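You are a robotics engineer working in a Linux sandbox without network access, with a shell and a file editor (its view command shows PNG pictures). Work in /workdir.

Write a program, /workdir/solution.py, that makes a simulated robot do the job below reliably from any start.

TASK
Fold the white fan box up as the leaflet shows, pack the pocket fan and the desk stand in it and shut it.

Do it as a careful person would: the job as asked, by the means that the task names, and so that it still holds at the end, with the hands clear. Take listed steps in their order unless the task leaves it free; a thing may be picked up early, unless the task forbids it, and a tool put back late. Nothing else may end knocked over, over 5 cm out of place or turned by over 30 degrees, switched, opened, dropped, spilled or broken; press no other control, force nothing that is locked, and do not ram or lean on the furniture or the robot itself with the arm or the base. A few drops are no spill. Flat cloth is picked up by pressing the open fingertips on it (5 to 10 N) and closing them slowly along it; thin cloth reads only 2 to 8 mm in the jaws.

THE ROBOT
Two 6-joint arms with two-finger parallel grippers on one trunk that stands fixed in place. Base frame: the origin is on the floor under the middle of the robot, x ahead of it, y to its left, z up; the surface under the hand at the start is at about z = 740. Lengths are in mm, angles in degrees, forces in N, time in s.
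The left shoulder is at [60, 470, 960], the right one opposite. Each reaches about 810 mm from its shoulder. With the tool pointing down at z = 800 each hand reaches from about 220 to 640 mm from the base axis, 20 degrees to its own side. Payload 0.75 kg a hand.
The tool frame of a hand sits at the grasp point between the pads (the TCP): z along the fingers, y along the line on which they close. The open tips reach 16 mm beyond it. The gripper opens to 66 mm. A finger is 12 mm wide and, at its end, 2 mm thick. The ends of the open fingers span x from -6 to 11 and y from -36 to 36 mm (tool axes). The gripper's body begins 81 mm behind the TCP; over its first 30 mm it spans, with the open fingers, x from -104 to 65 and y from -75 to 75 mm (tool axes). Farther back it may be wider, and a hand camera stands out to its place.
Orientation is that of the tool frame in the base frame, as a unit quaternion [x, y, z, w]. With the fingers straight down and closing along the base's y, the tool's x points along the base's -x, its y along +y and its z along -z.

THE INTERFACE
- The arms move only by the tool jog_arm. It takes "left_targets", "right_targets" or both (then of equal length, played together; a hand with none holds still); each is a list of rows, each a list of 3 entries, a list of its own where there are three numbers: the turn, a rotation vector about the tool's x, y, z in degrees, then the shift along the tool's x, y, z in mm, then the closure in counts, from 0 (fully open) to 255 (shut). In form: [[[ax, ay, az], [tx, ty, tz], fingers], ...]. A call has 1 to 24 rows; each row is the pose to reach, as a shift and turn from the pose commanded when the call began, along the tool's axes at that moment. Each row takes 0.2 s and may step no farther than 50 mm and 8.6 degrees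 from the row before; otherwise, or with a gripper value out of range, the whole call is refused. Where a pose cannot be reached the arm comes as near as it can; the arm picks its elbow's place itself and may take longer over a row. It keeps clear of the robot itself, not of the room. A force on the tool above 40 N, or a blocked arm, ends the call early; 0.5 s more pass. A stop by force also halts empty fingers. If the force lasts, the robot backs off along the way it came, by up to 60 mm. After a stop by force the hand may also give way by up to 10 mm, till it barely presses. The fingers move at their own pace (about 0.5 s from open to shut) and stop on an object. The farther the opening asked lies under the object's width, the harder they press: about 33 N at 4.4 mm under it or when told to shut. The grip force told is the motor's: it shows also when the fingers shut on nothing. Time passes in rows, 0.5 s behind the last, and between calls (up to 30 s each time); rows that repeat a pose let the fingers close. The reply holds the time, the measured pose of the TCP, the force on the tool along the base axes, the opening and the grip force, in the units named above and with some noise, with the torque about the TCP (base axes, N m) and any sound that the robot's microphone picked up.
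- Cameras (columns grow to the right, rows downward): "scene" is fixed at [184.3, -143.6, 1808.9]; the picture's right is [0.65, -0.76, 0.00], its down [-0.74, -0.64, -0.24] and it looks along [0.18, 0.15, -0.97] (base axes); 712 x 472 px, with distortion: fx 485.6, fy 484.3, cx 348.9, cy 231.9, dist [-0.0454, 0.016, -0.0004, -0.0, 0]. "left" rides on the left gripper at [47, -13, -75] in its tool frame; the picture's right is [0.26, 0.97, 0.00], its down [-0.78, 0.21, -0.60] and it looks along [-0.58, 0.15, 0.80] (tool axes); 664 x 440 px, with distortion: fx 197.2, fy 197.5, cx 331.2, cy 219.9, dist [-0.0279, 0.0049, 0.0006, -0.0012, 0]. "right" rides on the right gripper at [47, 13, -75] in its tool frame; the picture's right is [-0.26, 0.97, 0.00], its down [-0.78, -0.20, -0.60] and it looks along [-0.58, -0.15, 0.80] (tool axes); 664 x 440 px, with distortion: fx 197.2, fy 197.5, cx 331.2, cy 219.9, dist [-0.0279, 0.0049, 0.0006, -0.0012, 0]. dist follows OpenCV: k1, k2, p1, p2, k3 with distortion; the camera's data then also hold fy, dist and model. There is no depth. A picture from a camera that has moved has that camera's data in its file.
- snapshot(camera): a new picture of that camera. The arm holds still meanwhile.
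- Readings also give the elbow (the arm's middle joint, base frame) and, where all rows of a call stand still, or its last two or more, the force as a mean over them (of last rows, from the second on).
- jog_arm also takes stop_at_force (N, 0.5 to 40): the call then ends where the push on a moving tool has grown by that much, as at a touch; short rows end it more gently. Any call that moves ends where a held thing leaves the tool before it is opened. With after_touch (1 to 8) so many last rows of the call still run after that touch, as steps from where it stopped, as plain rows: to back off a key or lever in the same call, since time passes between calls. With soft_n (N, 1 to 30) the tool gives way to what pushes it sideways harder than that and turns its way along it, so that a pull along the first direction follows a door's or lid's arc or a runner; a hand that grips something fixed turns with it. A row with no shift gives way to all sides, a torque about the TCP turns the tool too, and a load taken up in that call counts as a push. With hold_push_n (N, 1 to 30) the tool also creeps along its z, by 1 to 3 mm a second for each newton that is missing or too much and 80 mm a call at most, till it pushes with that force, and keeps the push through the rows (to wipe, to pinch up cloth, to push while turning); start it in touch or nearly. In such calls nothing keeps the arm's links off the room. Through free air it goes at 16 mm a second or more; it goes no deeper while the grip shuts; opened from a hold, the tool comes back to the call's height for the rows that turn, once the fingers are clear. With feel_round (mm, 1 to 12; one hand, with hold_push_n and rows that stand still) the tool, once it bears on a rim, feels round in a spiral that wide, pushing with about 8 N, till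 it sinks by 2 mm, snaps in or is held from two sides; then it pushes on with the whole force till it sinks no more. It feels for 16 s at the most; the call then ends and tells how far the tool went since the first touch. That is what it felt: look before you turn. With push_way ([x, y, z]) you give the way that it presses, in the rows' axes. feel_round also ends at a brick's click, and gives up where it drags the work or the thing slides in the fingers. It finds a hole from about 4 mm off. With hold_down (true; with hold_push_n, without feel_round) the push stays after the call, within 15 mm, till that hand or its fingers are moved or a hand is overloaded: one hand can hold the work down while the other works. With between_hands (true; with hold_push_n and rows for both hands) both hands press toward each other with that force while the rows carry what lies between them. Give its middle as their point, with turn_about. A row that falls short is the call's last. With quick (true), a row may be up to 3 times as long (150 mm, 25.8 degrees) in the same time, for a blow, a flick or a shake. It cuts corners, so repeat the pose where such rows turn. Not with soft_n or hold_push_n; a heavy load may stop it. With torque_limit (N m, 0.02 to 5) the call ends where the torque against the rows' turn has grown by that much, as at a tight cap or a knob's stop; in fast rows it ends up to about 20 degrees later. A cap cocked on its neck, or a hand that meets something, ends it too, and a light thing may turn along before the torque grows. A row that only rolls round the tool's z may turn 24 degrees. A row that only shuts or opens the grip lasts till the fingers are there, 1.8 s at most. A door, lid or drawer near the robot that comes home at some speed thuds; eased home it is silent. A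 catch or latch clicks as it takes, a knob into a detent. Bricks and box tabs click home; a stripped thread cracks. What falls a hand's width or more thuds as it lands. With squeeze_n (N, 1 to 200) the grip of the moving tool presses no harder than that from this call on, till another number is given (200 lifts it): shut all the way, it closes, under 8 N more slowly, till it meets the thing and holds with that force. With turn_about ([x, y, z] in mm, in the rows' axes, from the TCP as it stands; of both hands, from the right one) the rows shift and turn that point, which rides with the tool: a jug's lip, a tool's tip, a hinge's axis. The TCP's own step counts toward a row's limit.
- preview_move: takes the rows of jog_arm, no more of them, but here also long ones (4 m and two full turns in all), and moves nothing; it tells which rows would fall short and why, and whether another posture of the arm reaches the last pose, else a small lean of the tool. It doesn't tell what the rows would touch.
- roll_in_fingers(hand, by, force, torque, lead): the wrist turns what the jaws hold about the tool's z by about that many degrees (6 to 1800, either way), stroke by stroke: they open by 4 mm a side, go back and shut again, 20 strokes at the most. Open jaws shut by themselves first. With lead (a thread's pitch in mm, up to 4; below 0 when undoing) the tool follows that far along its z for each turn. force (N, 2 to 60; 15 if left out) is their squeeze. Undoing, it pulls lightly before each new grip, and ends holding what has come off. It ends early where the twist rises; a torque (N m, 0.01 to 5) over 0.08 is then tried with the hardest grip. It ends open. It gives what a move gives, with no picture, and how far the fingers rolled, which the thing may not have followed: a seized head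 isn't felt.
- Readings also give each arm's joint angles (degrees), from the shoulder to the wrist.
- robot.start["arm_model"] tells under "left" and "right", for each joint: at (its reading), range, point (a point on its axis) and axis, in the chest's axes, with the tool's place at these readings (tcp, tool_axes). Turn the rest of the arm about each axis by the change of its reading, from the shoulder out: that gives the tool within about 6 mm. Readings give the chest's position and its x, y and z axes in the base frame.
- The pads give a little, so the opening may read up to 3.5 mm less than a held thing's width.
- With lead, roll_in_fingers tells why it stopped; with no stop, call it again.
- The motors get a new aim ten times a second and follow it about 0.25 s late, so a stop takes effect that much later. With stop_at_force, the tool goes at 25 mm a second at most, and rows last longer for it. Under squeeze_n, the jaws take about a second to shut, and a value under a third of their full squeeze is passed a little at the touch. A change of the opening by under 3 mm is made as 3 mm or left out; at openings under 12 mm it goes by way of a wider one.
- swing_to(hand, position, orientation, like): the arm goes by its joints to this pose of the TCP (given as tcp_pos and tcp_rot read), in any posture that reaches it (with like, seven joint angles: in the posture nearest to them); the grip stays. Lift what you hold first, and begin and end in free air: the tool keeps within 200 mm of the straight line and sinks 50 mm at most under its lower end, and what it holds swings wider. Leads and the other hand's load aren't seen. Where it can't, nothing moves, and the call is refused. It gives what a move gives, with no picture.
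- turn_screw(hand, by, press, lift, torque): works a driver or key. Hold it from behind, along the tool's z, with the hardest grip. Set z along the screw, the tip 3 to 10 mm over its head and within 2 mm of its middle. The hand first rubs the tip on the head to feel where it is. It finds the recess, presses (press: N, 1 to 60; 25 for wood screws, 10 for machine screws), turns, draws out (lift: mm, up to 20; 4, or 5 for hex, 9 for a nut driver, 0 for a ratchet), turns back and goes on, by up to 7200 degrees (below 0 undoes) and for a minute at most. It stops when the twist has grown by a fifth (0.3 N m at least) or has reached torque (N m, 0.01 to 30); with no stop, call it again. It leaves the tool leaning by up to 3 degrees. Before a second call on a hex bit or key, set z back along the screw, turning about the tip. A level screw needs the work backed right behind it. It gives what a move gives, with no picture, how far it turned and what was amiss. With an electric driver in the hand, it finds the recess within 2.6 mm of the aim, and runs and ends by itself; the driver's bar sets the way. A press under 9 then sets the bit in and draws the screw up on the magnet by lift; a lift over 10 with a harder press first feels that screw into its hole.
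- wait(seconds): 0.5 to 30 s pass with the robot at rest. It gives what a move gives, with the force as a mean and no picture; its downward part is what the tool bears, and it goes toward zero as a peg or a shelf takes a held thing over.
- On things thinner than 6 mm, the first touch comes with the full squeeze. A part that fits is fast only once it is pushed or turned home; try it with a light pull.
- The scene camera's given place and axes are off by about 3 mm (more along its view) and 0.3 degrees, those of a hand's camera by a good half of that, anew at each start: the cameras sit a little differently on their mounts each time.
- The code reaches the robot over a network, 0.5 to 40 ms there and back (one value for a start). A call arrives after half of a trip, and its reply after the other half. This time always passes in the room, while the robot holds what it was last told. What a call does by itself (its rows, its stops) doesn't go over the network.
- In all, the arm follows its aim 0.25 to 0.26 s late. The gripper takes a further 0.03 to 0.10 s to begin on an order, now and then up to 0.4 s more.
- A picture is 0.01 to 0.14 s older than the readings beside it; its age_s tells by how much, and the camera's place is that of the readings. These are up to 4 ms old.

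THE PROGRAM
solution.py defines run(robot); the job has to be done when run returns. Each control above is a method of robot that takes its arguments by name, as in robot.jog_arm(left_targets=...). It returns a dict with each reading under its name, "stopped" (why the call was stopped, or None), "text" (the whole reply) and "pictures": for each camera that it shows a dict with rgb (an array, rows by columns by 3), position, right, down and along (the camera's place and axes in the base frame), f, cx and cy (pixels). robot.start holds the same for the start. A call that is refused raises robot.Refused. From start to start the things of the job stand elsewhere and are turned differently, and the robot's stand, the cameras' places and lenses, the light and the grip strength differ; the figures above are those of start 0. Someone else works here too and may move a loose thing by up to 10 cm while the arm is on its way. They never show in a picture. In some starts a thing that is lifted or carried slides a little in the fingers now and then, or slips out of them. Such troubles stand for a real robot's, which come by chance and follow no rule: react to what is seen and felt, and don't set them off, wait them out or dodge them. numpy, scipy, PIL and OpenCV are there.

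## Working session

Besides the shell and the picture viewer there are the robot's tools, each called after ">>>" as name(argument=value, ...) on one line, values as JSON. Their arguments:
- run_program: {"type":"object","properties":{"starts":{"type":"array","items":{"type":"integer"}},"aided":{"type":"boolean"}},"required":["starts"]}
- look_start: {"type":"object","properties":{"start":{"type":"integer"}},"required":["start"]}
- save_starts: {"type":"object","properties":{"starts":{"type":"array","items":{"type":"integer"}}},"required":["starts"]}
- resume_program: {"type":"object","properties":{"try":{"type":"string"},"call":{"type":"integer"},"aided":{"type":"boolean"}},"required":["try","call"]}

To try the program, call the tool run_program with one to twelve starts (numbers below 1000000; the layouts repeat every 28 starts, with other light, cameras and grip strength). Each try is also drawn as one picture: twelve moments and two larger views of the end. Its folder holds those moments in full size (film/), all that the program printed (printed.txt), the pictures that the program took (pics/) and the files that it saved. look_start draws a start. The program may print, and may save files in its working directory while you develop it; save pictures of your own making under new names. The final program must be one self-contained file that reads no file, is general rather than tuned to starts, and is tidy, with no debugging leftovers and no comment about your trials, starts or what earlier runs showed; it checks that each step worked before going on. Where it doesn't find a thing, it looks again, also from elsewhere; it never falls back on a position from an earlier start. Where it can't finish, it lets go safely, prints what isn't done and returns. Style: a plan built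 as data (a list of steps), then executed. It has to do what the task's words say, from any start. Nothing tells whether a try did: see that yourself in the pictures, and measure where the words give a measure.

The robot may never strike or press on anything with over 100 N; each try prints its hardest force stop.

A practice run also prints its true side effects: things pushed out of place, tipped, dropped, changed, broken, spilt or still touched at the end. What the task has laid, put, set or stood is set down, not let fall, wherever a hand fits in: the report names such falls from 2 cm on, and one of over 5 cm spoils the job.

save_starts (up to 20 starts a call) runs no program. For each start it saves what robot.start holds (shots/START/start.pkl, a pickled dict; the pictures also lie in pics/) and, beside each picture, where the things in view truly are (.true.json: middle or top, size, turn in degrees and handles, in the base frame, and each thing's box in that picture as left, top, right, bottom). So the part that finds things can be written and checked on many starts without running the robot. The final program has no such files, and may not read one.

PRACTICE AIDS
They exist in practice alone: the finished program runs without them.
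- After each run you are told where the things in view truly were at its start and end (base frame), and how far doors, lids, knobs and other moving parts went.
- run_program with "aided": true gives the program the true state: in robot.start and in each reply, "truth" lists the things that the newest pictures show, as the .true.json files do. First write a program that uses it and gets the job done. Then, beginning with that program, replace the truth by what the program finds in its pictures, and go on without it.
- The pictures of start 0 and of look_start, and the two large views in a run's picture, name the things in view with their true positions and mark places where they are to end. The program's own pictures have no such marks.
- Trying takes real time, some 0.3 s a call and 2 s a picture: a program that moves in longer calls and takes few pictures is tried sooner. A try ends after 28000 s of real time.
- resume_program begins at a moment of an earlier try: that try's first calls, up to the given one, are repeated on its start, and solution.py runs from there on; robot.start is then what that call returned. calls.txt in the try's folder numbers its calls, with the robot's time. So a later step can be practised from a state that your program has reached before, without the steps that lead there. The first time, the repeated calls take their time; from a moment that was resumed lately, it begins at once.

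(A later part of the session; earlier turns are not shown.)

```bash
cd /workdir; ls dev runs; wc -l dev/*.py solution.py; cat solution.py
```

```text
dev:
__pycache__
blank_top.npy
chains.pkl
cmdfit.py
core.py
exp12.py
leaf.py
lib.py
maps.py
mont.py
o
ops.py
show.py
vis.py

runs:
003_start3
004_start1
004_start21
004_start6
005_start21
006_start21
007_start21
008_start21
009_start21
010_start21
011_start21
012_start21
013_start21
014_start21
015_start21
016_start21
017_start21
018_start21
019_start21
020_start21
   22 dev/cmdfit.py
  143 dev/core.py
   35 dev/exp12.py
    9 dev/leaf.py
  113 dev/lib.py
   12 dev/maps.py
   14 dev/mont.py
   85 dev/ops.py
   15 dev/show.py
  103 dev/vis.py
   15 solution.py
  566 total
import sys; sys.path.insert(0,'/workdir/dev')
from ops import *
def run(robot):
    b=resume(robot,'/workdir/runs/007_start21/state29.pkl')
    try: exp(b)
    finally: b.save()
def exp(b):
    look(b)
    drag(b,flat(325,65,-8),dict(left=(0,165),right=(0,-265)));look(b)
    pinch_up(b,'left',crease_frame(b,126.5,0,0),-1,0,53.2,along=45);look(b)
    hold(b,'right',-30)
    fold_over(b,'left',crease_frame(b,126.5,0,0),-1,30,53.2,155,along=35,ramp=6,start=8)
    b.go(left=[up(b,'left'),standby(b,'left')]);b.snap('left')
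    fold_ear(b,'left',1,1,20)
    b.go(left=[up(b,'left'),standby(b,'left')]);b.snap('left');release(b,'right');look(b)
```

```bash
cd /workdir; cat dev/lib.py dev/vis.py
```

```text
import numpy as np, pickle, json, cv2
from scipy.spatial.transform import Rotation as Rot
np.set_printoptions(precision=1,suppress=True,linewidth=200)
def pose(p=(0,0,0),R=None):
    T=np.eye(4);T[:3,3]=p
    if R is not None:T[:3,:3]=R
    return T
def inv(T):
    return pose(-T[:3,:3].T@T[:3,3],T[:3,:3].T)
def rexp(v): return cv2.Rodrigues(np.asarray(v,float))[0]
def rlog(R): return Rot.from_matrix(R).as_rotvec()
def rx(a): return rexp([np.radians(a),0,0])
def ry(a): return rexp([0,np.radians(a),0])
def rz(a): return rexp([0,0,np.radians(a)])
def app(T,P): return np.asarray(P,float)@T[:3,:3].T+T[:3,3]
DOWN=np.diag([-1.,1,-1])
def blend(A,B,t):
    return pose(A[:3,3]*(1-t)+B[:3,3]*t,A[:3,:3]@rexp(t*rlog(A[:3,:3].T@B[:3,:3])))
def diff(A,B):
    return np.r_[A[:3,3]-B[:3,3],np.degrees(rlog(A[:3,:3]@B[:3,:3].T))]
J6=[0,1,3,4,5,6]
class Chain:
    def __init__(s,m,chest=(0,0,960)):
        s.q0=np.radians(m['at'])[J6];s.lim=np.radians(m['range'])[J6]
        s.pt=np.array(m['point'])[J6]+chest;s.ax=np.array(m['axis'])[J6];s.ax/=np.linalg.norm(s.ax,axis=1)[:,None]
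        s.T0=pose(np.array(m['tcp'])+chest,Rot.from_matrix(np.array(m['tool_axes']).T).as_matrix())
    def fk(s,q,full=False):
        M=np.eye(4);pts=[];axs=[]
        for i in range(6):
            pts.append(app(M,s.pt[i]));axs.append(M[:3,:3]@s.ax[i])
            R=rexp(s.ax[i]*(q[i]-s.q0[i]));M=M@pose(s.pt[i]-R@s.pt[i],R)
        T=M@s.T0
        return (T,np.array(pts),np.array(axs)) if full else T
    def jac(s,q):
        T,p,a=s.fk(q,True)
        return T,np.vstack([np.cross(a,T[:3,3]-p).T,a.T])
    def ik(s,G,q):
        q=np.array(q,float);W=np.array([1,1,1,200,200,200.])
        for _ in range(40):
            T,J=s.jac(q);e=np.r_[G[:3,3]-T[:3,3],rlog(G[:3,:3]@T[:3,:3].T)]*W
            if np.abs(e).max()<.02:break
            J=J*W[:,None];d=np.linalg.solve(J.T@J+25*np.eye(6),J.T@e)
            q=np.clip(q+d*min(1,.4/np.abs(d).max()),s.lim[:,0],s.lim[:,1])
        return q,np.linalg.norm(e)
def cam_pose(p):
    return pose(p['position'],Rot.from_matrix(np.array([p['right'],p['down'],p['along']]).T).as_matrix())
def project(p,q):
    z=np.maximum(q[...,2],1e-3);x=q[...,0]/z;y=q[...,1]/z;k1,k2,p1,p2,k3=p['dist'];r=np.minimum(x*x+y*y,6)
    s=1+k1*r+k2*r*r+k3*r**3
    return np.stack([p['f']*(x*s+2*p1*x*y+p2*(r+2*x*x))+p['cx'],p['fy']*(y*s+p1*(r+2*y*y)+2*p2*x*y)+p['cy']],-1)
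def rays(p,px):
    K=np.array([[p['f'],0,p['cx']],[0,p['fy'],p['cy']],[0,0,1]])
    n=cv2.undistortPointsIter(np.asarray(px,float).reshape(-1,1,2),K,np.asarray(p['dist'],float),None,None,(3,30,1e-6)).reshape(-1,2)
    return np.c_[n,np.ones(len(n))]
def read_pose(r,h): return pose(r[h+'_tcp_pos'],Rot.from_quat(r[h+'_tcp_rot']).as_matrix())
def read_q(r,h): return np.radians(r[h+'_joint angles'])[J6]
def truth_box(tr):
    T={t['name'].replace('white fan box','').strip():t for t in tr}
    b=T[''];a=b['yaw']+180
    f,k=T.get('inner wall'),T.get('lid flap') or T.get('lid')
    if f and k and abs(f['now'])<1 and f['centre'][2]<743 and k['centre'][2]<743:
        w=np.array(f['centre'])-k['centre'];a=np.degrees(np.arctan2(w[1],w[0]))-90
    return pose([b['centre'][0],b['centre'][1],b['centre'][2]-1],rz(a))
SHORT={'front wall':'front','wall top':'rim','inner wall':'inner','back wall':'back','lid flap':'flap','left side':'Fs','right side':'Ns','left front ear':'Ffe','right front ear':'Nfe','left back ear':'Fbe','right back ear':'Nbe','left lid wing':'Fw','right lid wing':'Nw'}
def truth_line(tr):
    o=[]
    for t in sorted(tr,key=lambda t:t['name']):
        n=t['name'].replace('white fan box','').strip()
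        if n=='': o.insert(0,'| %d,%d,%d y%.0f'%(*t['centre'],(t['yaw']+360)%360-180)+(f" tilt{t['tilt']}" if t['tilt'] else ''))
        elif 'now' in t and abs(t['now'])>=1: o.append(f"{SHORT.get(n,n)}={t['now']:.0f}")
    return ' '.join(o)
class Rig:
    def __init__(s,robot):
        s.robot=robot;s.r=robot.start;s.log=[];s.shots=[];s.n=0
        s.ch={h:Chain(robot.start['arm_model'][h]) for h in('left','right')} if 'arm_model' in robot.start else pickle.load(open('/workdir/dev/chains.pkl','rb'))
        s.cmd={h:read_pose(s.r,h) for h in s.ch};s.grip={h:0 for h in s.ch}
    def take(s,r,kind):
        s.n+=1
        if 'left_tcp_pos' in r:s.r=r
        s.log.append(dict(kind=kind,cmd={h:s.cmd[h].copy() for h in s.cmd},grip=dict(s.grip),r={k:v for k,v in r.items() if k not in('pictures',)}))
        if r.get('stopped'):print('STOP',s.n,r['stopped'])
        for l in r['text'].split('\n'):
            if not l.startswith(('left_','right_','time','chest','left joints','right joints','taken','stop')) and l.strip():print('  >>',s.n,l[:200])
        return r
    def meas(s,h): return read_pose(s.r,h)
    def q(s,h): return read_q(s.r,h)
    def swing(s,h,T):
        r=s.robot.swing_to(hand=h,position=T[:3,3].tolist(),orientation=Rot.from_matrix(T[:3,:3]).as_quat().tolist())
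        s.cmd[h]=T.copy();return s.take(r,'swing')
    def rows(s,paths,**kw):
        n=max(len(p) for p in paths.values())
        for i in range(0,n,24):
            a={}
            for h,p in paths.items():
                p=(list(p)+[p[-1]]*(n-len(p)))[i:i+24];I=inv(s.cmd[h])
                a[h+'_targets']=[[np.degrees(rlog((I@T)[:3,:3])).tolist(),(I@T)[:3,3].tolist(),int(g)] for T,g in p]
                s.cmd[h],s.grip[h]=p[-1][0].copy(),p[-1][1]
            r=s.take(s.robot.jog_arm(**a,**kw),'jog')
            if r['stopped']:break
        return r
    def path(s,h,Ts,grip=None,step=30,turn=8,hold=0):
        g=s.grip[h] if grip is None else grip;A=s.cmd[h];out=[]
        for B in Ts:
            d=diff(B,A);n=max(1,int(np.ceil(max(np.linalg.norm(d[:3])/step,np.linalg.norm(d[3:])/turn))))
            out+=[(blend(A,B,(k+1)/n),g) for k in range(n)];A=B
        return out+[(A,g)]*hold
    def move(s,h,Ts,**kw): return s.rows({h:s.path(h,Ts,**kw)})
    def snap(s,c,tag=''):
        r=s.take(s.robot.snapshot(camera=c),'snap');p=r['pictures'][c]
        s.shots.append(dict(cam=c,tag=tag,n=s.n,pic=p,r={k:v for k,v in s.r.items() if k!='pictures'},truth=r.get('truth'),cmd={h:s.cmd[h].copy() for h in s.cmd}))
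        return p
    def wait(s,t): return s.take(s.robot.wait(seconds=t),'wait')
    def save(s): pickle.dump(dict(log=s.log,shots=s.shots,start=s.robot.start),open('log.pkl','wb'))
from lib import *
from scipy.spatial import cKDTree
HALF=1.4
def sym(pts): return pts+[(-u,v) for u,v in pts[::-1]]
def flip(pts,su,sv=1): return [(su*u,sv*v) for u,v in pts]
EAR=[(129.8,60.7),(177.5,60.7),(177.5,101),(167.7,120.7),(129.8,120.7)]
WING=[(122,-123.5),(132,-126.5),(141,-133),(150,-143),(159,-157),(167,-172),(167,-211),(122,-228)]
# name: parent, point on the crease, fold axis, outline
PANELS={'base':(None,None,None,sym([(126.5,-64.1),(126.5,64.1)])),
 'front':('base',(0,64.1),(1,0),sym([(127.5,64.1),(127.5,117.2)])),
 'rim':('front',(0,117.2),(1,0),sym([(123.5,117.2),(123.5,123.9)])),
 'inner':('rim',(0,123.9),(1,0),sym([(123.5,123.9),(120.5,175.5),(87.5,175.5),(85.5,178.5),(54.5,178.5),(52.5,175.5)])),
 'back':('base',(0,-64.1),(-1,0),sym([(126.5,-117),(126.5,-64.1)])),
 'lid':('back',(0,-117),(-1,0),sym([(122,-235.2),(122,-117)])),
 'flap':('lid',(0,-235.2),(-1,0),sym([(105,-279.7),(117,-235.2)]))}
for su,e in((1,'far'),(-1,'near')):
    PANELS[e+' side']=('base',(su*126.5,0),(0,-su),flip([(126.5,-60.7),(179.7,-60.7),(179.7,60.7),(126.5,60.7)],su))
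    PANELS[e+' front ear']=(e+' side',(0,60.7),(1,0),flip(EAR,su))
    PANELS[e+' back ear']=(e+' side',(0,-60.7),(-1,0),flip(EAR,su,-1))
    PANELS[e+' wing']=('lid',(su*122,0),(0,-su),flip(WING,su))
TRUTH={'front wall':'front','wall top':'rim','inner wall':'inner','back wall':'back','lid':'lid','lid flap':'flap'}
for a,b in(('left','far'),('right','near')):
    TRUTH.update({a+' side':b+' side',a+' front ear':b+' front ear',a+' back ear':b+' back ear',a+' lid wing':b+' wing'})
def truth_folds(tr):
    return {TRUTH[t['name'][14:]]:t['now'] for t in tr if t['name'][14:] in TRUTH}
def frames(folds):
    F={}
    for n,(par,pt,ax,_) in PANELS.items():
        if par is None:F[n]=np.eye(4);continue
        R=rexp(np.array([*ax,0.])*np.radians(folds.get(n,0)));p=np.array([*pt,HALF])
        F[n]=F[par]@pose(p-R@p,R)
    return F
def _samples(step=4):
    P,D,K=[],[],[]
    for k,(n,(_,_,_,o)) in enumerate(PANELS.items()):
        o=np.array(o,float)
        for a,b in zip(o,np.roll(o,-1,0)):
            L=np.linalg.norm(b-a);m=max(1,int(L/step))
            for z in(0,2*HALF):
                for t in(np.arange(m)+.5)/m:P.append([*(a+(b-a)*t),z]);D.append([*((b-a)/L),0]);K.append(k)
    return np.array(P),np.array(D),np.array(K)
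SP,SD,SK=_samples()
def place(folds,idx=slice(None),d=0):
    F=np.array(list(frames(folds).values()))[SK[idx]]
    return np.einsum('nij,nj->ni',F[:,:3,:3],SP[idx]+d*SD[idx])+F[:,:3,3]
def silhouette(pic,M,folds,up=2):
    """M: box -> camera. Samples on the outline of the box's picture, with outward normals."""
    H,W=pic['rgb'].shape[:2];mask=np.zeros((H*up,W*up),np.uint8)
    Q=app(M,place(folds));px=project(pic,Q)
    ok=(Q[:,2]>8)&(np.hypot(Q[:,0],Q[:,1])<2.4*Q[:,2])
    for k in range(len(PANELS)):
        for z in(0,2*HALF):
            s=(SK==k)&(SP[:,2]==z)&(Q[:,2]>8)
            if s.sum()>2:cv2.fillPoly(mask,[np.round((np.clip(px[s],-3000,3000)*up+(up-1)/2)*8).astype(np.int32)],1,shift=3)
    mask=cv2.morphologyEx(mask,cv2.MORPH_CLOSE,np.ones((5,5),np.uint8))
    t=project(pic,app(M,place(folds,d=.5)))-px;t/=np.linalg.norm(t,axis=1)[:,None]+1e-9;n=np.c_[t[:,1],-t[:,0]]
    ok&=(px[:,0]>4)&(px[:,0]<W-5)&(px[:,1]>4)&(px[:,1]<H-5)
    i=np.flatnonzero(ok)
    def at(d):
        x=np.round((px[i]+d*n[i])*up+(up-1)/2).astype(int);return mask[x[:,1],x[:,0]]
    a,b=at(1.1)|at(3),at(-1.1)|at(-3);k=a!=b
    return i[k],(n[i]*np.where(a,-1,1)[:,None])[k],mask[::up,::up]
def edges(pic):
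    """Sub-pixel points where white card meets the wooden top, with normals toward the top."""
    im=cv2.GaussianBlur(pic['rgb'].astype(np.float32),(0,0),.8);R,G,B=im[...,0],im[...,1],im[...,2]
    warm=np.log((R+8)/(B+8))
    gx,gy=cv2.Sobel(B,cv2.CV_32F,1,0)/8,cv2.Sobel(B,cv2.CV_32F,0,1)/8;g=np.hypot(gx,gy)
    y,x=np.nonzero(g[4:-4,4:-4]>5);x=x+4;y=y+4;n=-np.c_[gx[y,x],gy[y,x]]/g[y,x][:,None];p=np.c_[x,y].astype(np.float32)
    from scipy.ndimage import map_coordinates as mc
    def at(a,d):q=p+d*n;return mc(a,[q[:,1],q[:,0]],order=1,mode='nearest')
    a,b,c=at(g,-1),g[y,x],at(g,1);k=(b>=a)&(b>c)
    p=(p+n*(.5*(a-c)/np.minimum(a-2*b+c,-1e-6))[:,None])[k];n=n[k]
    wo,wi=at(warm,3.5),at(warm,-3);bo,bi=at(B,3.5),at(B,-3)
    k=(wo-wi>.17)&(bi>1.3*bo)&(at(R,3.5)>.25*at(R,-3))&(bi>45)
    return p[k],n[k]
def twist(x): return pose(x[:3],rexp(np.radians(x[3:6])))
def fit_view(pic,C,folds={},gates=(40,25,15,8,4,2.5,2.5),sig=(30,30,30,10,10,10),E=None):
    """C: camera in box frame; refined."""
    ep,en=E or edges(pic);x=np.zeros(6)
    if len(ep)<20:return C,0,9,None
    tree=None
    for gate in gates:
        i,n,_=silhouette(pic,inv(C@twist(x)),folds);P=place(folds,i)
        if len(i)<10:return C,0,9,None
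        tree=cKDTree(np.c_[ep,en*gate*1.5])
        for it in range(3):
            f=lambda x:project(pic,app(inv(C@twist(x)),P))
            px=f(x);d,j=tree.query(np.c_[px,n*gate*1.5]);k=d<gate*1.3
            r=((px-ep[j])*n).sum(1);J=np.stack([((f(x+1e-2*e)-px)*n).sum(1)*100 for e in np.eye(6)],1)
            w=k/(1+(r/(gate/4))**2);Pi=np.diag(1/np.array(sig)**2.)
            Hs=J.T@(J*w[:,None])+Pi;x-=np.linalg.solve(Hs,J.T@(w*r)+Pi@x)
    return C@twist(x),int(k.sum()),float(np.sqrt((w*r*r).sum()/max(w.sum(),1e-6))),Hs
def draw(pic,M,folds={},E=True,S=2):
    im=cv2.resize(pic['rgb'],None,fx=S,fy=S,interpolation=cv2.INTER_CUBIC)
    if E:
        for p in edges(pic)[0]:im[int(p[1]*S+S/2),int(p[0]*S+S/2)]=(0,0,255)
    i,n,_=silhouette(pic,M,folds)
    for p in project(pic,app(M,place(folds,i))):cv2.circle(im,(int(p[0]*S+S/2),int(p[1]*S+S/2)),1,(255,0,0),-1)
    return im
def grid(ims,out,cols=3):
    h=max(i.shape[0] for i in ims);w=max(i.shape[1] for i in ims);W=np.zeros((h*((len(ims)+cols-1)//cols),w*cols,3),np.uint8)
    for k,i in enumerate(ims):W[h*(k//cols):h*(k//cols)+i.shape[0],w*(k%cols):w*(k%cols)+i.shape[1]]=i
    cv2.imwrite(out,W[...,::-1])
```

```bash
cd /workdir; cat dev/core.py dev/ops.py; cat dev/o dev/show.py
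```

```text
from vis import *
from scipy.optimize import least_squares
TIP=pose([0,0,16.5])
SAG=np.array([0,.114,.125,.6,.2,.8]);RUB=np.array([.03,.88,.5,.17,.26,.15]);STIFF=np.array([3,4.4,4,.85,2.5,.6])
HANDS=('left','right')
def aim(yaw,lean=0,roll=0): return rz(yaw)@ry(-lean)@DOWN@rz(roll)
class Unreachable(Exception):pass
class Arm:
    def __init__(s,name,start):
        s.name=name;s.ch=Chain(start['arm_model'][name]);s.off=np.zeros(6);s.tool=TIP.copy()
        s.mount=inv(read_pose(start,name))@cam_pose(start['pictures'][name]);s.camfix=np.eye(4)
        s.read(start);s.cmd=s.ch.fk(s.q);s.want=s.q.copy();s.way=np.zeros(6);s.grip=0;s.push=np.zeros(3);s.bias=np.zeros((2,6))
    def read(s,r):
        q=read_q(r,s.name);T,J=s.ch.jac(q);J=J[:3];s.q=q+J.T@np.linalg.solve(J@J.T+9000*np.eye(3),np.array(r[s.name+'_tcp_pos'])-T[:3,3])
        s.force=np.array(r[s.name+'_ft_force']);s.width=r[s.name+'_grip_width']
    def tip(s,q=None): return s.ch.fk((s.q if q is None else q)+s.off)@s.tool
    def eye(s,q=None): return s.ch.fk((s.q if q is None else q)+s.off)@s.mount@s.camfix
    def solve(s,T,q):
        q,e=s.ch.ik(T@inv(s.tool),q+s.off);q=q-s.off
        if e>1 or q[2]<np.radians(14) or (q<s.ch.lim[:,0]+.04).any() or (q>s.ch.lim[:,1]-.04).any():raise Unreachable(f'{s.name} {T[:3,3]} q={np.degrees(q)} e={e:.1f}')
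        return q
    def order(s,q,way,push):
        T,p,a=s.ch.fk(q,True)
        def torque(x,f,j):t=(a*np.cross(x-p,f)).sum(1)/1000;t[j+1:]=0;return t
        g=sum(torque(x,[0,0,-9.81*m],j) for m,x,j in((.8,(p[1]+p[2])/2,1),(.75,.4*p[2]+.6*p[3],2),(.4,(p[3]+p[4])/2,3),(.1,(p[4]+p[5])/2,4),(.8,app(T,[-15,0,-95]),5)))
        b=np.where(way>0,s.bias[0],s.bias[1])*np.abs(way)
        return s.ch.fk(q+np.radians(RUB*way-SAG*g+b+torque(app(T,TIP[:3,3]),push,5)/STIFF))
    def plan(s,pts,step,turn):
        """pts: (tip pose, opening or None, push or None) -> rows"""
        A=s.tip(s.want);rows=[];q=s.want;g=s.grip;f=s.push;way=s.way
        for B,w,F in pts:
            B=A if B is None else B;G=g if w is None else 255*(1-w/66);F=f if F is None else np.array(F,float)
            d=diff(B,A);n=max(1,int(np.ceil(max(np.linalg.norm(d[:3])/step,np.linalg.norm(d[3:])/turn))))
            for k in np.arange(1,n+1)/n:
                q1=s.solve(blend(A,B,k),q);dq=np.degrees(q1-q);way=np.clip(way+dq/.06,-1,1);q=q1
                rows.append((s.order(q,way,f+(F-f)*k),g+(G-g)*k))
            A,g,f=B,G,F
        s.want,s.way,s.push=q,way,f
        return rows
class Bot:
    def __init__(s,robot):
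        s.arm={h:Arm(h,robot.start) for h in HANDS};s.n=0;s.scenefix=np.eye(4);s.box=None;s.folds={};s.attach(robot)
    def attach(s,robot):s.robot=robot;s.log=[];s.shots=[];s.states={};s.r=robot.start;s.out=open('out.txt','a',buffering=1)
    def say(s,*a):print(s.n,*a,file=s.out)
    def take(s,r):
        s.n+=1;s.r=r
        if 'left_tcp_pos' in r:
            for a in s.arm.values():a.read(r)
        s.log.append(dict(n=s.n,r={k:v for k,v in r.items() if k not in('pictures','text')},**{h:dict(q=a.q,want=a.want,cmd=a.cmd,push=a.push,tip=a.tip(),goal=a.tip(a.want)) for h,a in s.arm.items()}))
        for l in r['text'].split('\n'):
            if not l.startswith(('left_','right_','time','chest','left joints','right joints','taken','stops so')) and l.strip():s.say('>>',l[:220])
        s.keep();return r
    def keep(s):s.states[s.n]=pickle.dumps({k:v for k,v in s.__dict__.items() if k not in('robot','log','shots','out','r','states')})
    def swing(s,h,T):
        a=s.arm[h];q=a.solve(T,a.q);C=a.ch.fk(q)
        r=s.robot.swing_to(hand=h,position=C[:3,3].tolist(),orientation=Rot.from_matrix(C[:3,:3]).as_quat().tolist(),like=np.insert(np.degrees(q),2,0).tolist())
        a.cmd=C;a.way=np.zeros(6);a.push=np.zeros(3);s.take(r);a.want=a.q.copy();s.keep()
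    def play(s,rows,**kw):
        n=max(map(len,rows.values()));rows={h:[(s.arm[h].cmd,s.arm[h].grip)]+r+r[-1:]*(n-len(r)) for h,r in rows.items()}
        fine={h:[] for h in rows}
        for i in range(n):
            D=[diff(r[i+1][0],r[i][0]) for r in rows.values()];m=max(1,int(np.ceil(max(max(np.linalg.norm(d[:3])/48,np.linalg.norm(d[3:])/8.4) for d in D))))
            for h,r in rows.items():fine[h]+=[(blend(r[i][0],r[i+1][0],(k+1)/m),r[i+1][1]) for k in range(m)]
        n=len(fine[h]);size=int(np.ceil(n/np.ceil(n/24)))
        for i in range(0,n,size):
            arg={}
            for h,r in fine.items():
                a=s.arm[h];I=inv(a.cmd);r=r[i:i+size]
                arg[h+'_targets']=[[np.degrees(rlog((I@T)[:3,:3])).tolist(),(I@T)[:3,3].tolist(),int(round(g))] for T,g in r];a.cmd,a.grip=r[-1]
            r=s.take(s.robot.jog_arm(**arg,**kw))
            if r['stopped']:
                for h in rows:
                    a=s.arm[h];a.want=a.q.copy();a.way=np.zeros(6);a.push=np.zeros(3);a.cmd=a.order(a.q,a.way,a.push)
                s.keep();return r
            if 'out of reach' in r['text']:raise RuntimeError('out of reach')
        return r
    def go(s,step=30,turn=7,hold=0,kw={},**paths):
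        rows={h:s.arm[h].plan([(p,None,None) if isinstance(p,np.ndarray) else (tuple(p)+(None,None))[:3] for p in pts],step,turn) for h,pts in paths.items()}
        n=max(map(len,rows.values()))
        return s.play({h:r+r[-1:]*(n-len(r)+hold) for h,r in rows.items()},**kw)
    def settle(s,*hands,tol=1.,tries=3):
        for _ in range(tries):
            rows={}
            for h in hands:
                a=s.arm[h];e=np.degrees(a.want-a.q)
                if np.linalg.norm(diff(a.tip(),a.tip(a.want))[:3])<tol:continue
                for j in range(6):
                    if abs(a.way[j])>.9:a.bias[int(a.way[j]<0),j]=np.clip(a.bias[int(a.way[j]<0),j]+.6*e[j],-.5,.5)
                a.way=np.where(np.abs(e)>.07,np.sign(e),0);rows[h]=[(a.order(a.want,a.way,a.push),a.grip)]
            if not rows:break
            s.play(rows)
    def snap(s,c,tag=''):
        r=s.take(s.robot.snapshot(camera=c));p=r['pictures'][c]
        v=dict(cam=c,tag=tag,n=s.n,pic=p,q={h:a.q for h,a in s.arm.items()},truth=r.get('truth'),eye=cam_pose(p)@s.scenefix if c=='scene' else s.arm[c].eye(),tips={h:a.tip() for h,a in s.arm.items()},box=s.box,folds=dict(s.folds))
        s.shots.append(v);return v
    def state(s,tag='',hs='lr',tr=True):
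        I=inv(s.box);f=lambda x,p=1:','.join(f'{v:.{p}f}' for v in x)
        s.say(tag,*[f"{h[0]}:{f((I@a.tip())[:3,3])} e{f(I[:3,:3]@diff(a.tip(),a.tip(a.want))[:3])} w{a.width:.0f} f{f(I[:3,:3]@a.force,0)}" for h,a in s.arm.items() if h[0] in hs],truth_line(s.r.get('truth',[])) if tr else '')
    def save(s):pickle.dump(dict(log=s.log,shots=s.shots),open('log.pkl','wb'));pickle.dump(s.states,open('states.pkl','wb'))
    def mark(s):
        pickle.dump({k:v for k,v in s.__dict__.items() if k not in('robot','log','shots','out','r')},open(f'state{s.n}.pkl','wb'));s.say('MARK',s.n)
    def calibrate(s,views):
        obs=[]
        for v in views:
            C,n,rms,H=fit_view(v['pic'],inv(s.box)@v['eye'])
            if n>60 and rms<.5:
                cov=np.linalg.inv(H)*1.5**2+np.diag([.4,.4,.4,.08,.08,.08])**2;obs.append((v,C,np.linalg.cholesky(np.linalg.inv(cov)).T))
        B0=s.box
        def put(x):
            s.box=B0@pose([x[0],x[1],0],rz(x[2]));s.scenefix=twist(x[3:9])
            for a,y in zip(s.arm.values(),x[9:].reshape(2,12)):a.off=np.radians(y[:6]);a.camfix=twist(y[6:])
        sig=np.r_[50,50,20,3,3,5,.3,.3,.3,[1,1,1,2,2,2.5,2,2,2,.2,.2,.2]*2]
        def res(x):
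            put(x);r=[x/sig]
            for v,C,W in obs:
                E=cam_pose(v['pic'])@s.scenefix if v['cam']=='scene' else s.arm[v['cam']].eye(v['q'][v['cam']])
                r.append(W@diff(inv(s.box@C)@E,np.eye(4)))
            return np.concatenate(r)
        f=least_squares(res,np.zeros(33),x_scale=sig,max_nfev=8);put(f.x)
        s.say('cal',len(obs),len(views),np.linalg.norm(f.fun[33:].reshape(-1,6),axis=1),f.x[:3],f.x[9:21],f.x[21:])
def resume(robot,path,n=None):
    import glob
    st=pickle.load(open(path,'rb')) if n is None else pickle.loads(pickle.load(open(glob.glob(f'/workdir/runs/{path}*/states.pkl')[0],'rb'))[n])
    b=Bot.__new__(Bot);b.__dict__.update(st);b.attach(robot);return b
def at(b,u,v,z,yaw=0,lean=0,roll=0): return b.box@pose([u,v,z],aim(yaw,lean,roll))
PARK={'left':pose([300,400,950],aim(-20)),'right':pose([300,-400,950],aim(20))}
def begin(robot):
    b=Bot(robot);b.box=truth_box(robot.start['truth'])
    [b.swing(h,PARK[h]) for h in HANDS];V=[b.snap('scene')]
    c=b.box[:3,3]
    for h,sg in(('left',1),('right',-1)):
        for x,y,z,yaw,lean,roll in((330,200,130,-90,0,0),(400,160,90,-50,20,30),(330,60,130,-90,20,-50),(450,40,110,-45,35,-30),(320,-30,110,-80,30,40),(300,120,90,-120,10,0)):
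            b.go(step=45,**{h:[pose([x,sg*y+.5*(c[1]-30),740+z],aim(sg*yaw,lean,sg*roll))]});V.append(b.snap(h))
        b.go(step=45,**{h:[PARK[h]]})
    b.calibrate(V);b.say('box err',diff(b.box,truth_box(b.r['truth'])));b.mark()
    return b

def tipat(b,u,v,z,R,finger=0,w=66):
    """Pose that puts the inner edge of one fingertip (finger=+-1 along the tool's y) at u,v,z."""
    return b.box@pose(np.array([u,v,z])-R[:,1]*finger*w/2,R)
def corner(b,p,R,finger=0,w=66):
    """Pose that puts the lowest corner of one fingertip's inner edge at p (box frame)."""
    return b.box@pose(np.array(p,float)-R[:,1]*finger*w/2+R[:,0]*6*np.clip(R[2,0]*8,-1,1),R)
from core import *
OTHER={'left':'right','right':'left'};SIGN={'left':1,'right':-1}
def hand(facing,lean=0,tilt=0): return rz(facing)@rx(tilt)@ry(-lean)@DOWN
def finger(p,R,side=0,w=66):
    return pose(np.array(p,float)-R[:,1]*side*w/2+R[:,0]*6*np.clip(R[2,0]*8,-1,1),R)
def flat(x,y,yaw,z=740): return pose([x,y,z],rz(yaw))
def yaw_of(T): return np.degrees(np.arctan2(T[1,0],T[0,0]))
def sc(a): return np.sin(np.radians(a)),np.cos(np.radians(a))
def locate(b,views):
    obs=[]
    for v in views:
        if v['truth']:b.folds.update(truth_folds(v['truth']))
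    for v in views:
        C,n,rms,H=fit_view(v['pic'],inv(b.box)@v['eye'],b.folds)
        if n>40 and rms<.6:
            k=3 if v['cam']=='scene' else 1
            cov=np.linalg.inv(H)*1.5**2+np.diag([.6*k,.6*k,.6*k,.12,.12,.12])**2;obs.append((v,C,np.linalg.cholesky(np.linalg.inv(cov)).T))
    B0=b.box;put=lambda x:B0@flat(*x,0)
    f=least_squares(lambda x:np.concatenate([x/50]+[W@diff(inv(put(x)@C)@v['eye'],np.eye(4)) for v,C,W in obs]),np.zeros(3),loss='soft_l1',f_scale=2)
    b.box=put(f.x);t=[v['truth'] for v in views if v['truth']]
    b.say('locate',len(obs),len(views),f.x,'res',np.linalg.norm(f.fun[3:].reshape(-1,6),axis=1),'box',b.box[:2,3],round(yaw_of(b.box),1),truth_line(t[-1]) if t else '')
def up(b,h,z=110):
    T=b.arm[h].tip(b.arm[h].want).copy();T[2,3]=max(T[2,3],740+z);return T
def standby(b,h,z=120): return b.box@pose([0,SIGN[h]*170,z],hand(-90*SIGN[h],10))
def look(b):
    b.go(step=40,**{h:[up(b,h),(standby(b,h),66)] for h in HANDS})
    locate(b,[b.snap(c) for c in('scene','left','right')])
def hold(b,h,u=0,v=None,lean=30,force=15,w=66,z=2.8):
    v=-SIGN[h]*-25 if v is None else v
    P=lambda z:b.box@finger([u,v,z],hand(-90*SIGN[h],lean))
    b.go(**{h:[(P(90),w),P(30)]})
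    b.go(step=8,**{h:[P(z+6),P(z),(None,None,[0,0,-force/2]),(None,None,[0,0,-force])]});b.state('hold',h[0],0)
def release(b,h,z=110):
    b.go(step=12,**{h:[(None,None,[0,0,0]),up(b,h,25),up(b,h,z)]})
def drag(b,goal,spots,force=10):
    P={h:(lambda z,h=h:b.box@finger([*spots[h],z],hand(-90*SIGN[h],10))) for h in HANDS}
    b.go(**{h:[(P[h](90),20),P[h](30)] for h in HANDS})
    b.go(step=8,**{h:[P[h](9),P[h](2.8),(None,None,[0,0,-force/2]),(None,None,[0,0,-force])] for h in HANDS});b.state('hold','lr',0)
    B0=b.box;T0={h:b.arm[h].tip(b.arm[h].want) for h in HANDS};n=int(max(np.linalg.norm(diff(goal@inv(B0)@T,T)[:3]) for T in T0.values())/10)+1
    path={}
    for h,T in T0.items():
        L=[blend(B0,goal,k/n)@inv(B0)@T for k in range(n+1)];path[h]=[]
        for A,B in zip(L,L[1:]):
            d=(B-A)[:2,3];path[h].append((B,None,np.r_[.8*force*d/max(np.linalg.norm(d),2),-force]))
    b.go(step=50,hold=1,**path);b.state('dragged')
    b.go(**{h:[(None,None,[0,0,-force])] for h in HANDS});b.state('eased')
    b.box=goal;b.go(step=12,**{h:[(None,None,[0,0,0]),up(b,h,25),up(b,h)] for h in HANDS});b.state('up')
def crease_frame(b,u,v,heading): return b.box@flat(u,v,heading,0)
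def pinch_up(b,h,F,way,lean,length,along=0,roll=36):
    """way: +-1, the hand faces along +-y of the crease frame F (x outward along the flat panel)."""
    R=lambda t:ry(t)@hand(90*way,lean)
    P=lambda t,x,z,w:F@finger([x,along,z],R(t),way,w)
    x0=min(length+5.5-66,-5)
    b.go(**{h:[(P(2.5,x0,80,66),66),P(2.5,x0,25,66)]});b.go(step=8,**{h:[P(2.5,x0,10,66)]});b.settle(h)
    b.go(step=3,**{h:[P(2.5,x0,2.8,66),(None,None,[0,0,-8]),(None,None,[0,0,-16])]});b.state('down',h[0],0)
    b.go(hold=4,kw=dict(squeeze_n=11),**{h:[(None,length-1)]});w=b.arm[h].width;b.state('shut',h[0]);x=x0+(66-w)/2
    for t in(-8,-16,-24,-30,-36):
        r=b.go(turn=4,kw=dict(squeeze_n=6),**{h:[(P(t,x,2.8,w),None,F[:3,:3]@[-2,0,-16])]});b.state('rolled',h[0]);b.say(r[h+'_grip_width'],r[h+'_gripper_force'])
    b.take(b.robot.wait(seconds=3));b.state('held',h[0])
    b.go(step=6,turn=5,**{h:[P(t,x,2.8,w) for t in(-roll*.75,-roll/2)]+[(None,None,[0,0,0])]});b.state('back',h[0])
    b.go(step=4,kw=dict(squeeze_n=200),**{h:[(P(-roll/2,x-2,6,66),66)]*3+[P(-roll/2,x-2,25,66),P(0,x0,70,66)]});b.state('free',h[0])
def fold_over(b,h,F,way,lean,length,peak,start=15,along=0,ramp=10,force=2.5,dwell=3,depth=14):
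    R=ry(ramp)@hand(90*way,lean);P=lambda x,z:F@finger([x,along,z],R,-way);sl,cl=sc(ramp+5)
    def at(a,f=1):
        s,c=sc(a)
        if a<85-ramp:
            x,z=length*c+1.4*s,1.4+length*s-1.4*c;d=min(depth,(z-2)/cl);x,z=x-d*sl,z-d*cl
        else:x,z=(length-depth)*c+1.4*s,1.4+(length-depth)*s-1.4*c
        side=np.interp(a,[35,65],[7,0])
        return (P(x,z),None,F[:3,:3]@[-f*(force*s+side),0,f*force*c*np.interp(a,[30,60],[.3,1])])
    b.go(**{h:[(P(length+10,70),66),P(length+10,20)]});b.go(step=6,**{h:[P(length+10,2.5)]})
    b.go(step=5,**{h:[P(length,2.5)]+[at(a) for a in np.arange(start,60,6)]});b.state('60',h[0])
    b.go(step=8,**{h:[at(a) for a in np.linspace(60,peak,12)]},hold=1);b.state('peak',h[0])
    if dwell:b.take(b.robot.wait(seconds=dwell));b.state('held',h[0])
    b.go(step=14,**{h:[at(a,0) for a in np.linspace(peak,75,7)]+[P(22,length-depth),P(22,length+30)]});b.state('free',h[0])
def fold_ear(b,h,su,sv,w_end,lean=20,z=20,dwell=3):
    R=hand(-90*sv,lean);outer=su*sv
    def P(a_in,along,a_out,z=z):
        w=a_in-a_out;return (b.box@finger([su*(126.5-a_out),sv*(60.7+along),z],R,outer,w),w)
    b.go(**{h:[P(-18,35,-20,90),P(-18,35,-20,60)]});b.go(step=12,**{h:[P(-18,35,-20)]});b.state('ear0',h[0])
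    b.go(step=6,**{h:[P(-8,35,-10),P(15,35,-9),P(32,28,-9),P(40,12,-9)]});b.state('ear1',h[0])
    b.go(step=6,**{h:[P(40,-5,-9),P(35,-20,-8),P(28,-30,-6)]});b.state('ear2',h[0])
    b.go(step=4,hold=3,**{h:[P(w_end-2,-32,-2)]});b.state('ear3',h[0])
    if dwell:b.take(b.robot.wait(seconds=dwell))
    b.go(step=8,**{h:[P(28,-30,-8),P(36,-15,-9),P(38,5,-9),P(38,20,-9),P(38,20,-9,90)]});b.state('ear4',h[0])
#!/bin/bash
cd /workdir; d=$(ls -dt runs/*_start* | head -1); echo $d; cat $d/out.txt | cut -c1-260 | tail -${N:-80}
ulimit -v 2500000; export OMP_NUM_THREADS=1
[ -n "$1" ] && timeout 100 python3 dev/show.py - "$@"
true
import sys,glob; sys.path.insert(0,'/workdir/dev')
from vis import *
def last(): return sorted(glob.glob('/workdir/runs/*_start*'),key=lambda p:__import__('os').path.getmtime(p))[-1]
if __name__=='__main__':
    d=last() if sys.argv[1]=='-' else glob.glob('/workdir/runs/'+sys.argv[1]+'*')[0]
    L=pickle.load(open(d+'/log.pkl','rb'));ims=[];ns=[int(x) for x in sys.argv[3:]]
    S=[s for s in L['shots'] if s['n'] in ns] if ns[0]>0 else L['shots'][ns[0]:]
    for s in S:
        im=s['pic']['rgb']
        if s['cam']=='scene':
            c=project(s['pic'],app(inv(s['eye'])@s['box'],[0,-20,40]));r=s['pic']['f']*290/np.linalg.norm(s['eye'][:3,3]-s['box'][:3,3])
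            im=cv2.resize(cv2.getRectSubPix(im,(int(2*r),int(1.5*r)),tuple(map(float,c))),(500,375),interpolation=cv2.INTER_CUBIC)
        else: im=cv2.resize(im[::-1,::-1],(500,331),interpolation=cv2.INTER_AREA)
        im=im.copy();cv2.putText(im,f"{s['n']} {s['cam']} {s['tag']}",(4,14),0,.5,(255,255,0));ims.append(im)
    grid(ims,'/tmp/m.png',int(sys.argv[2]))
```

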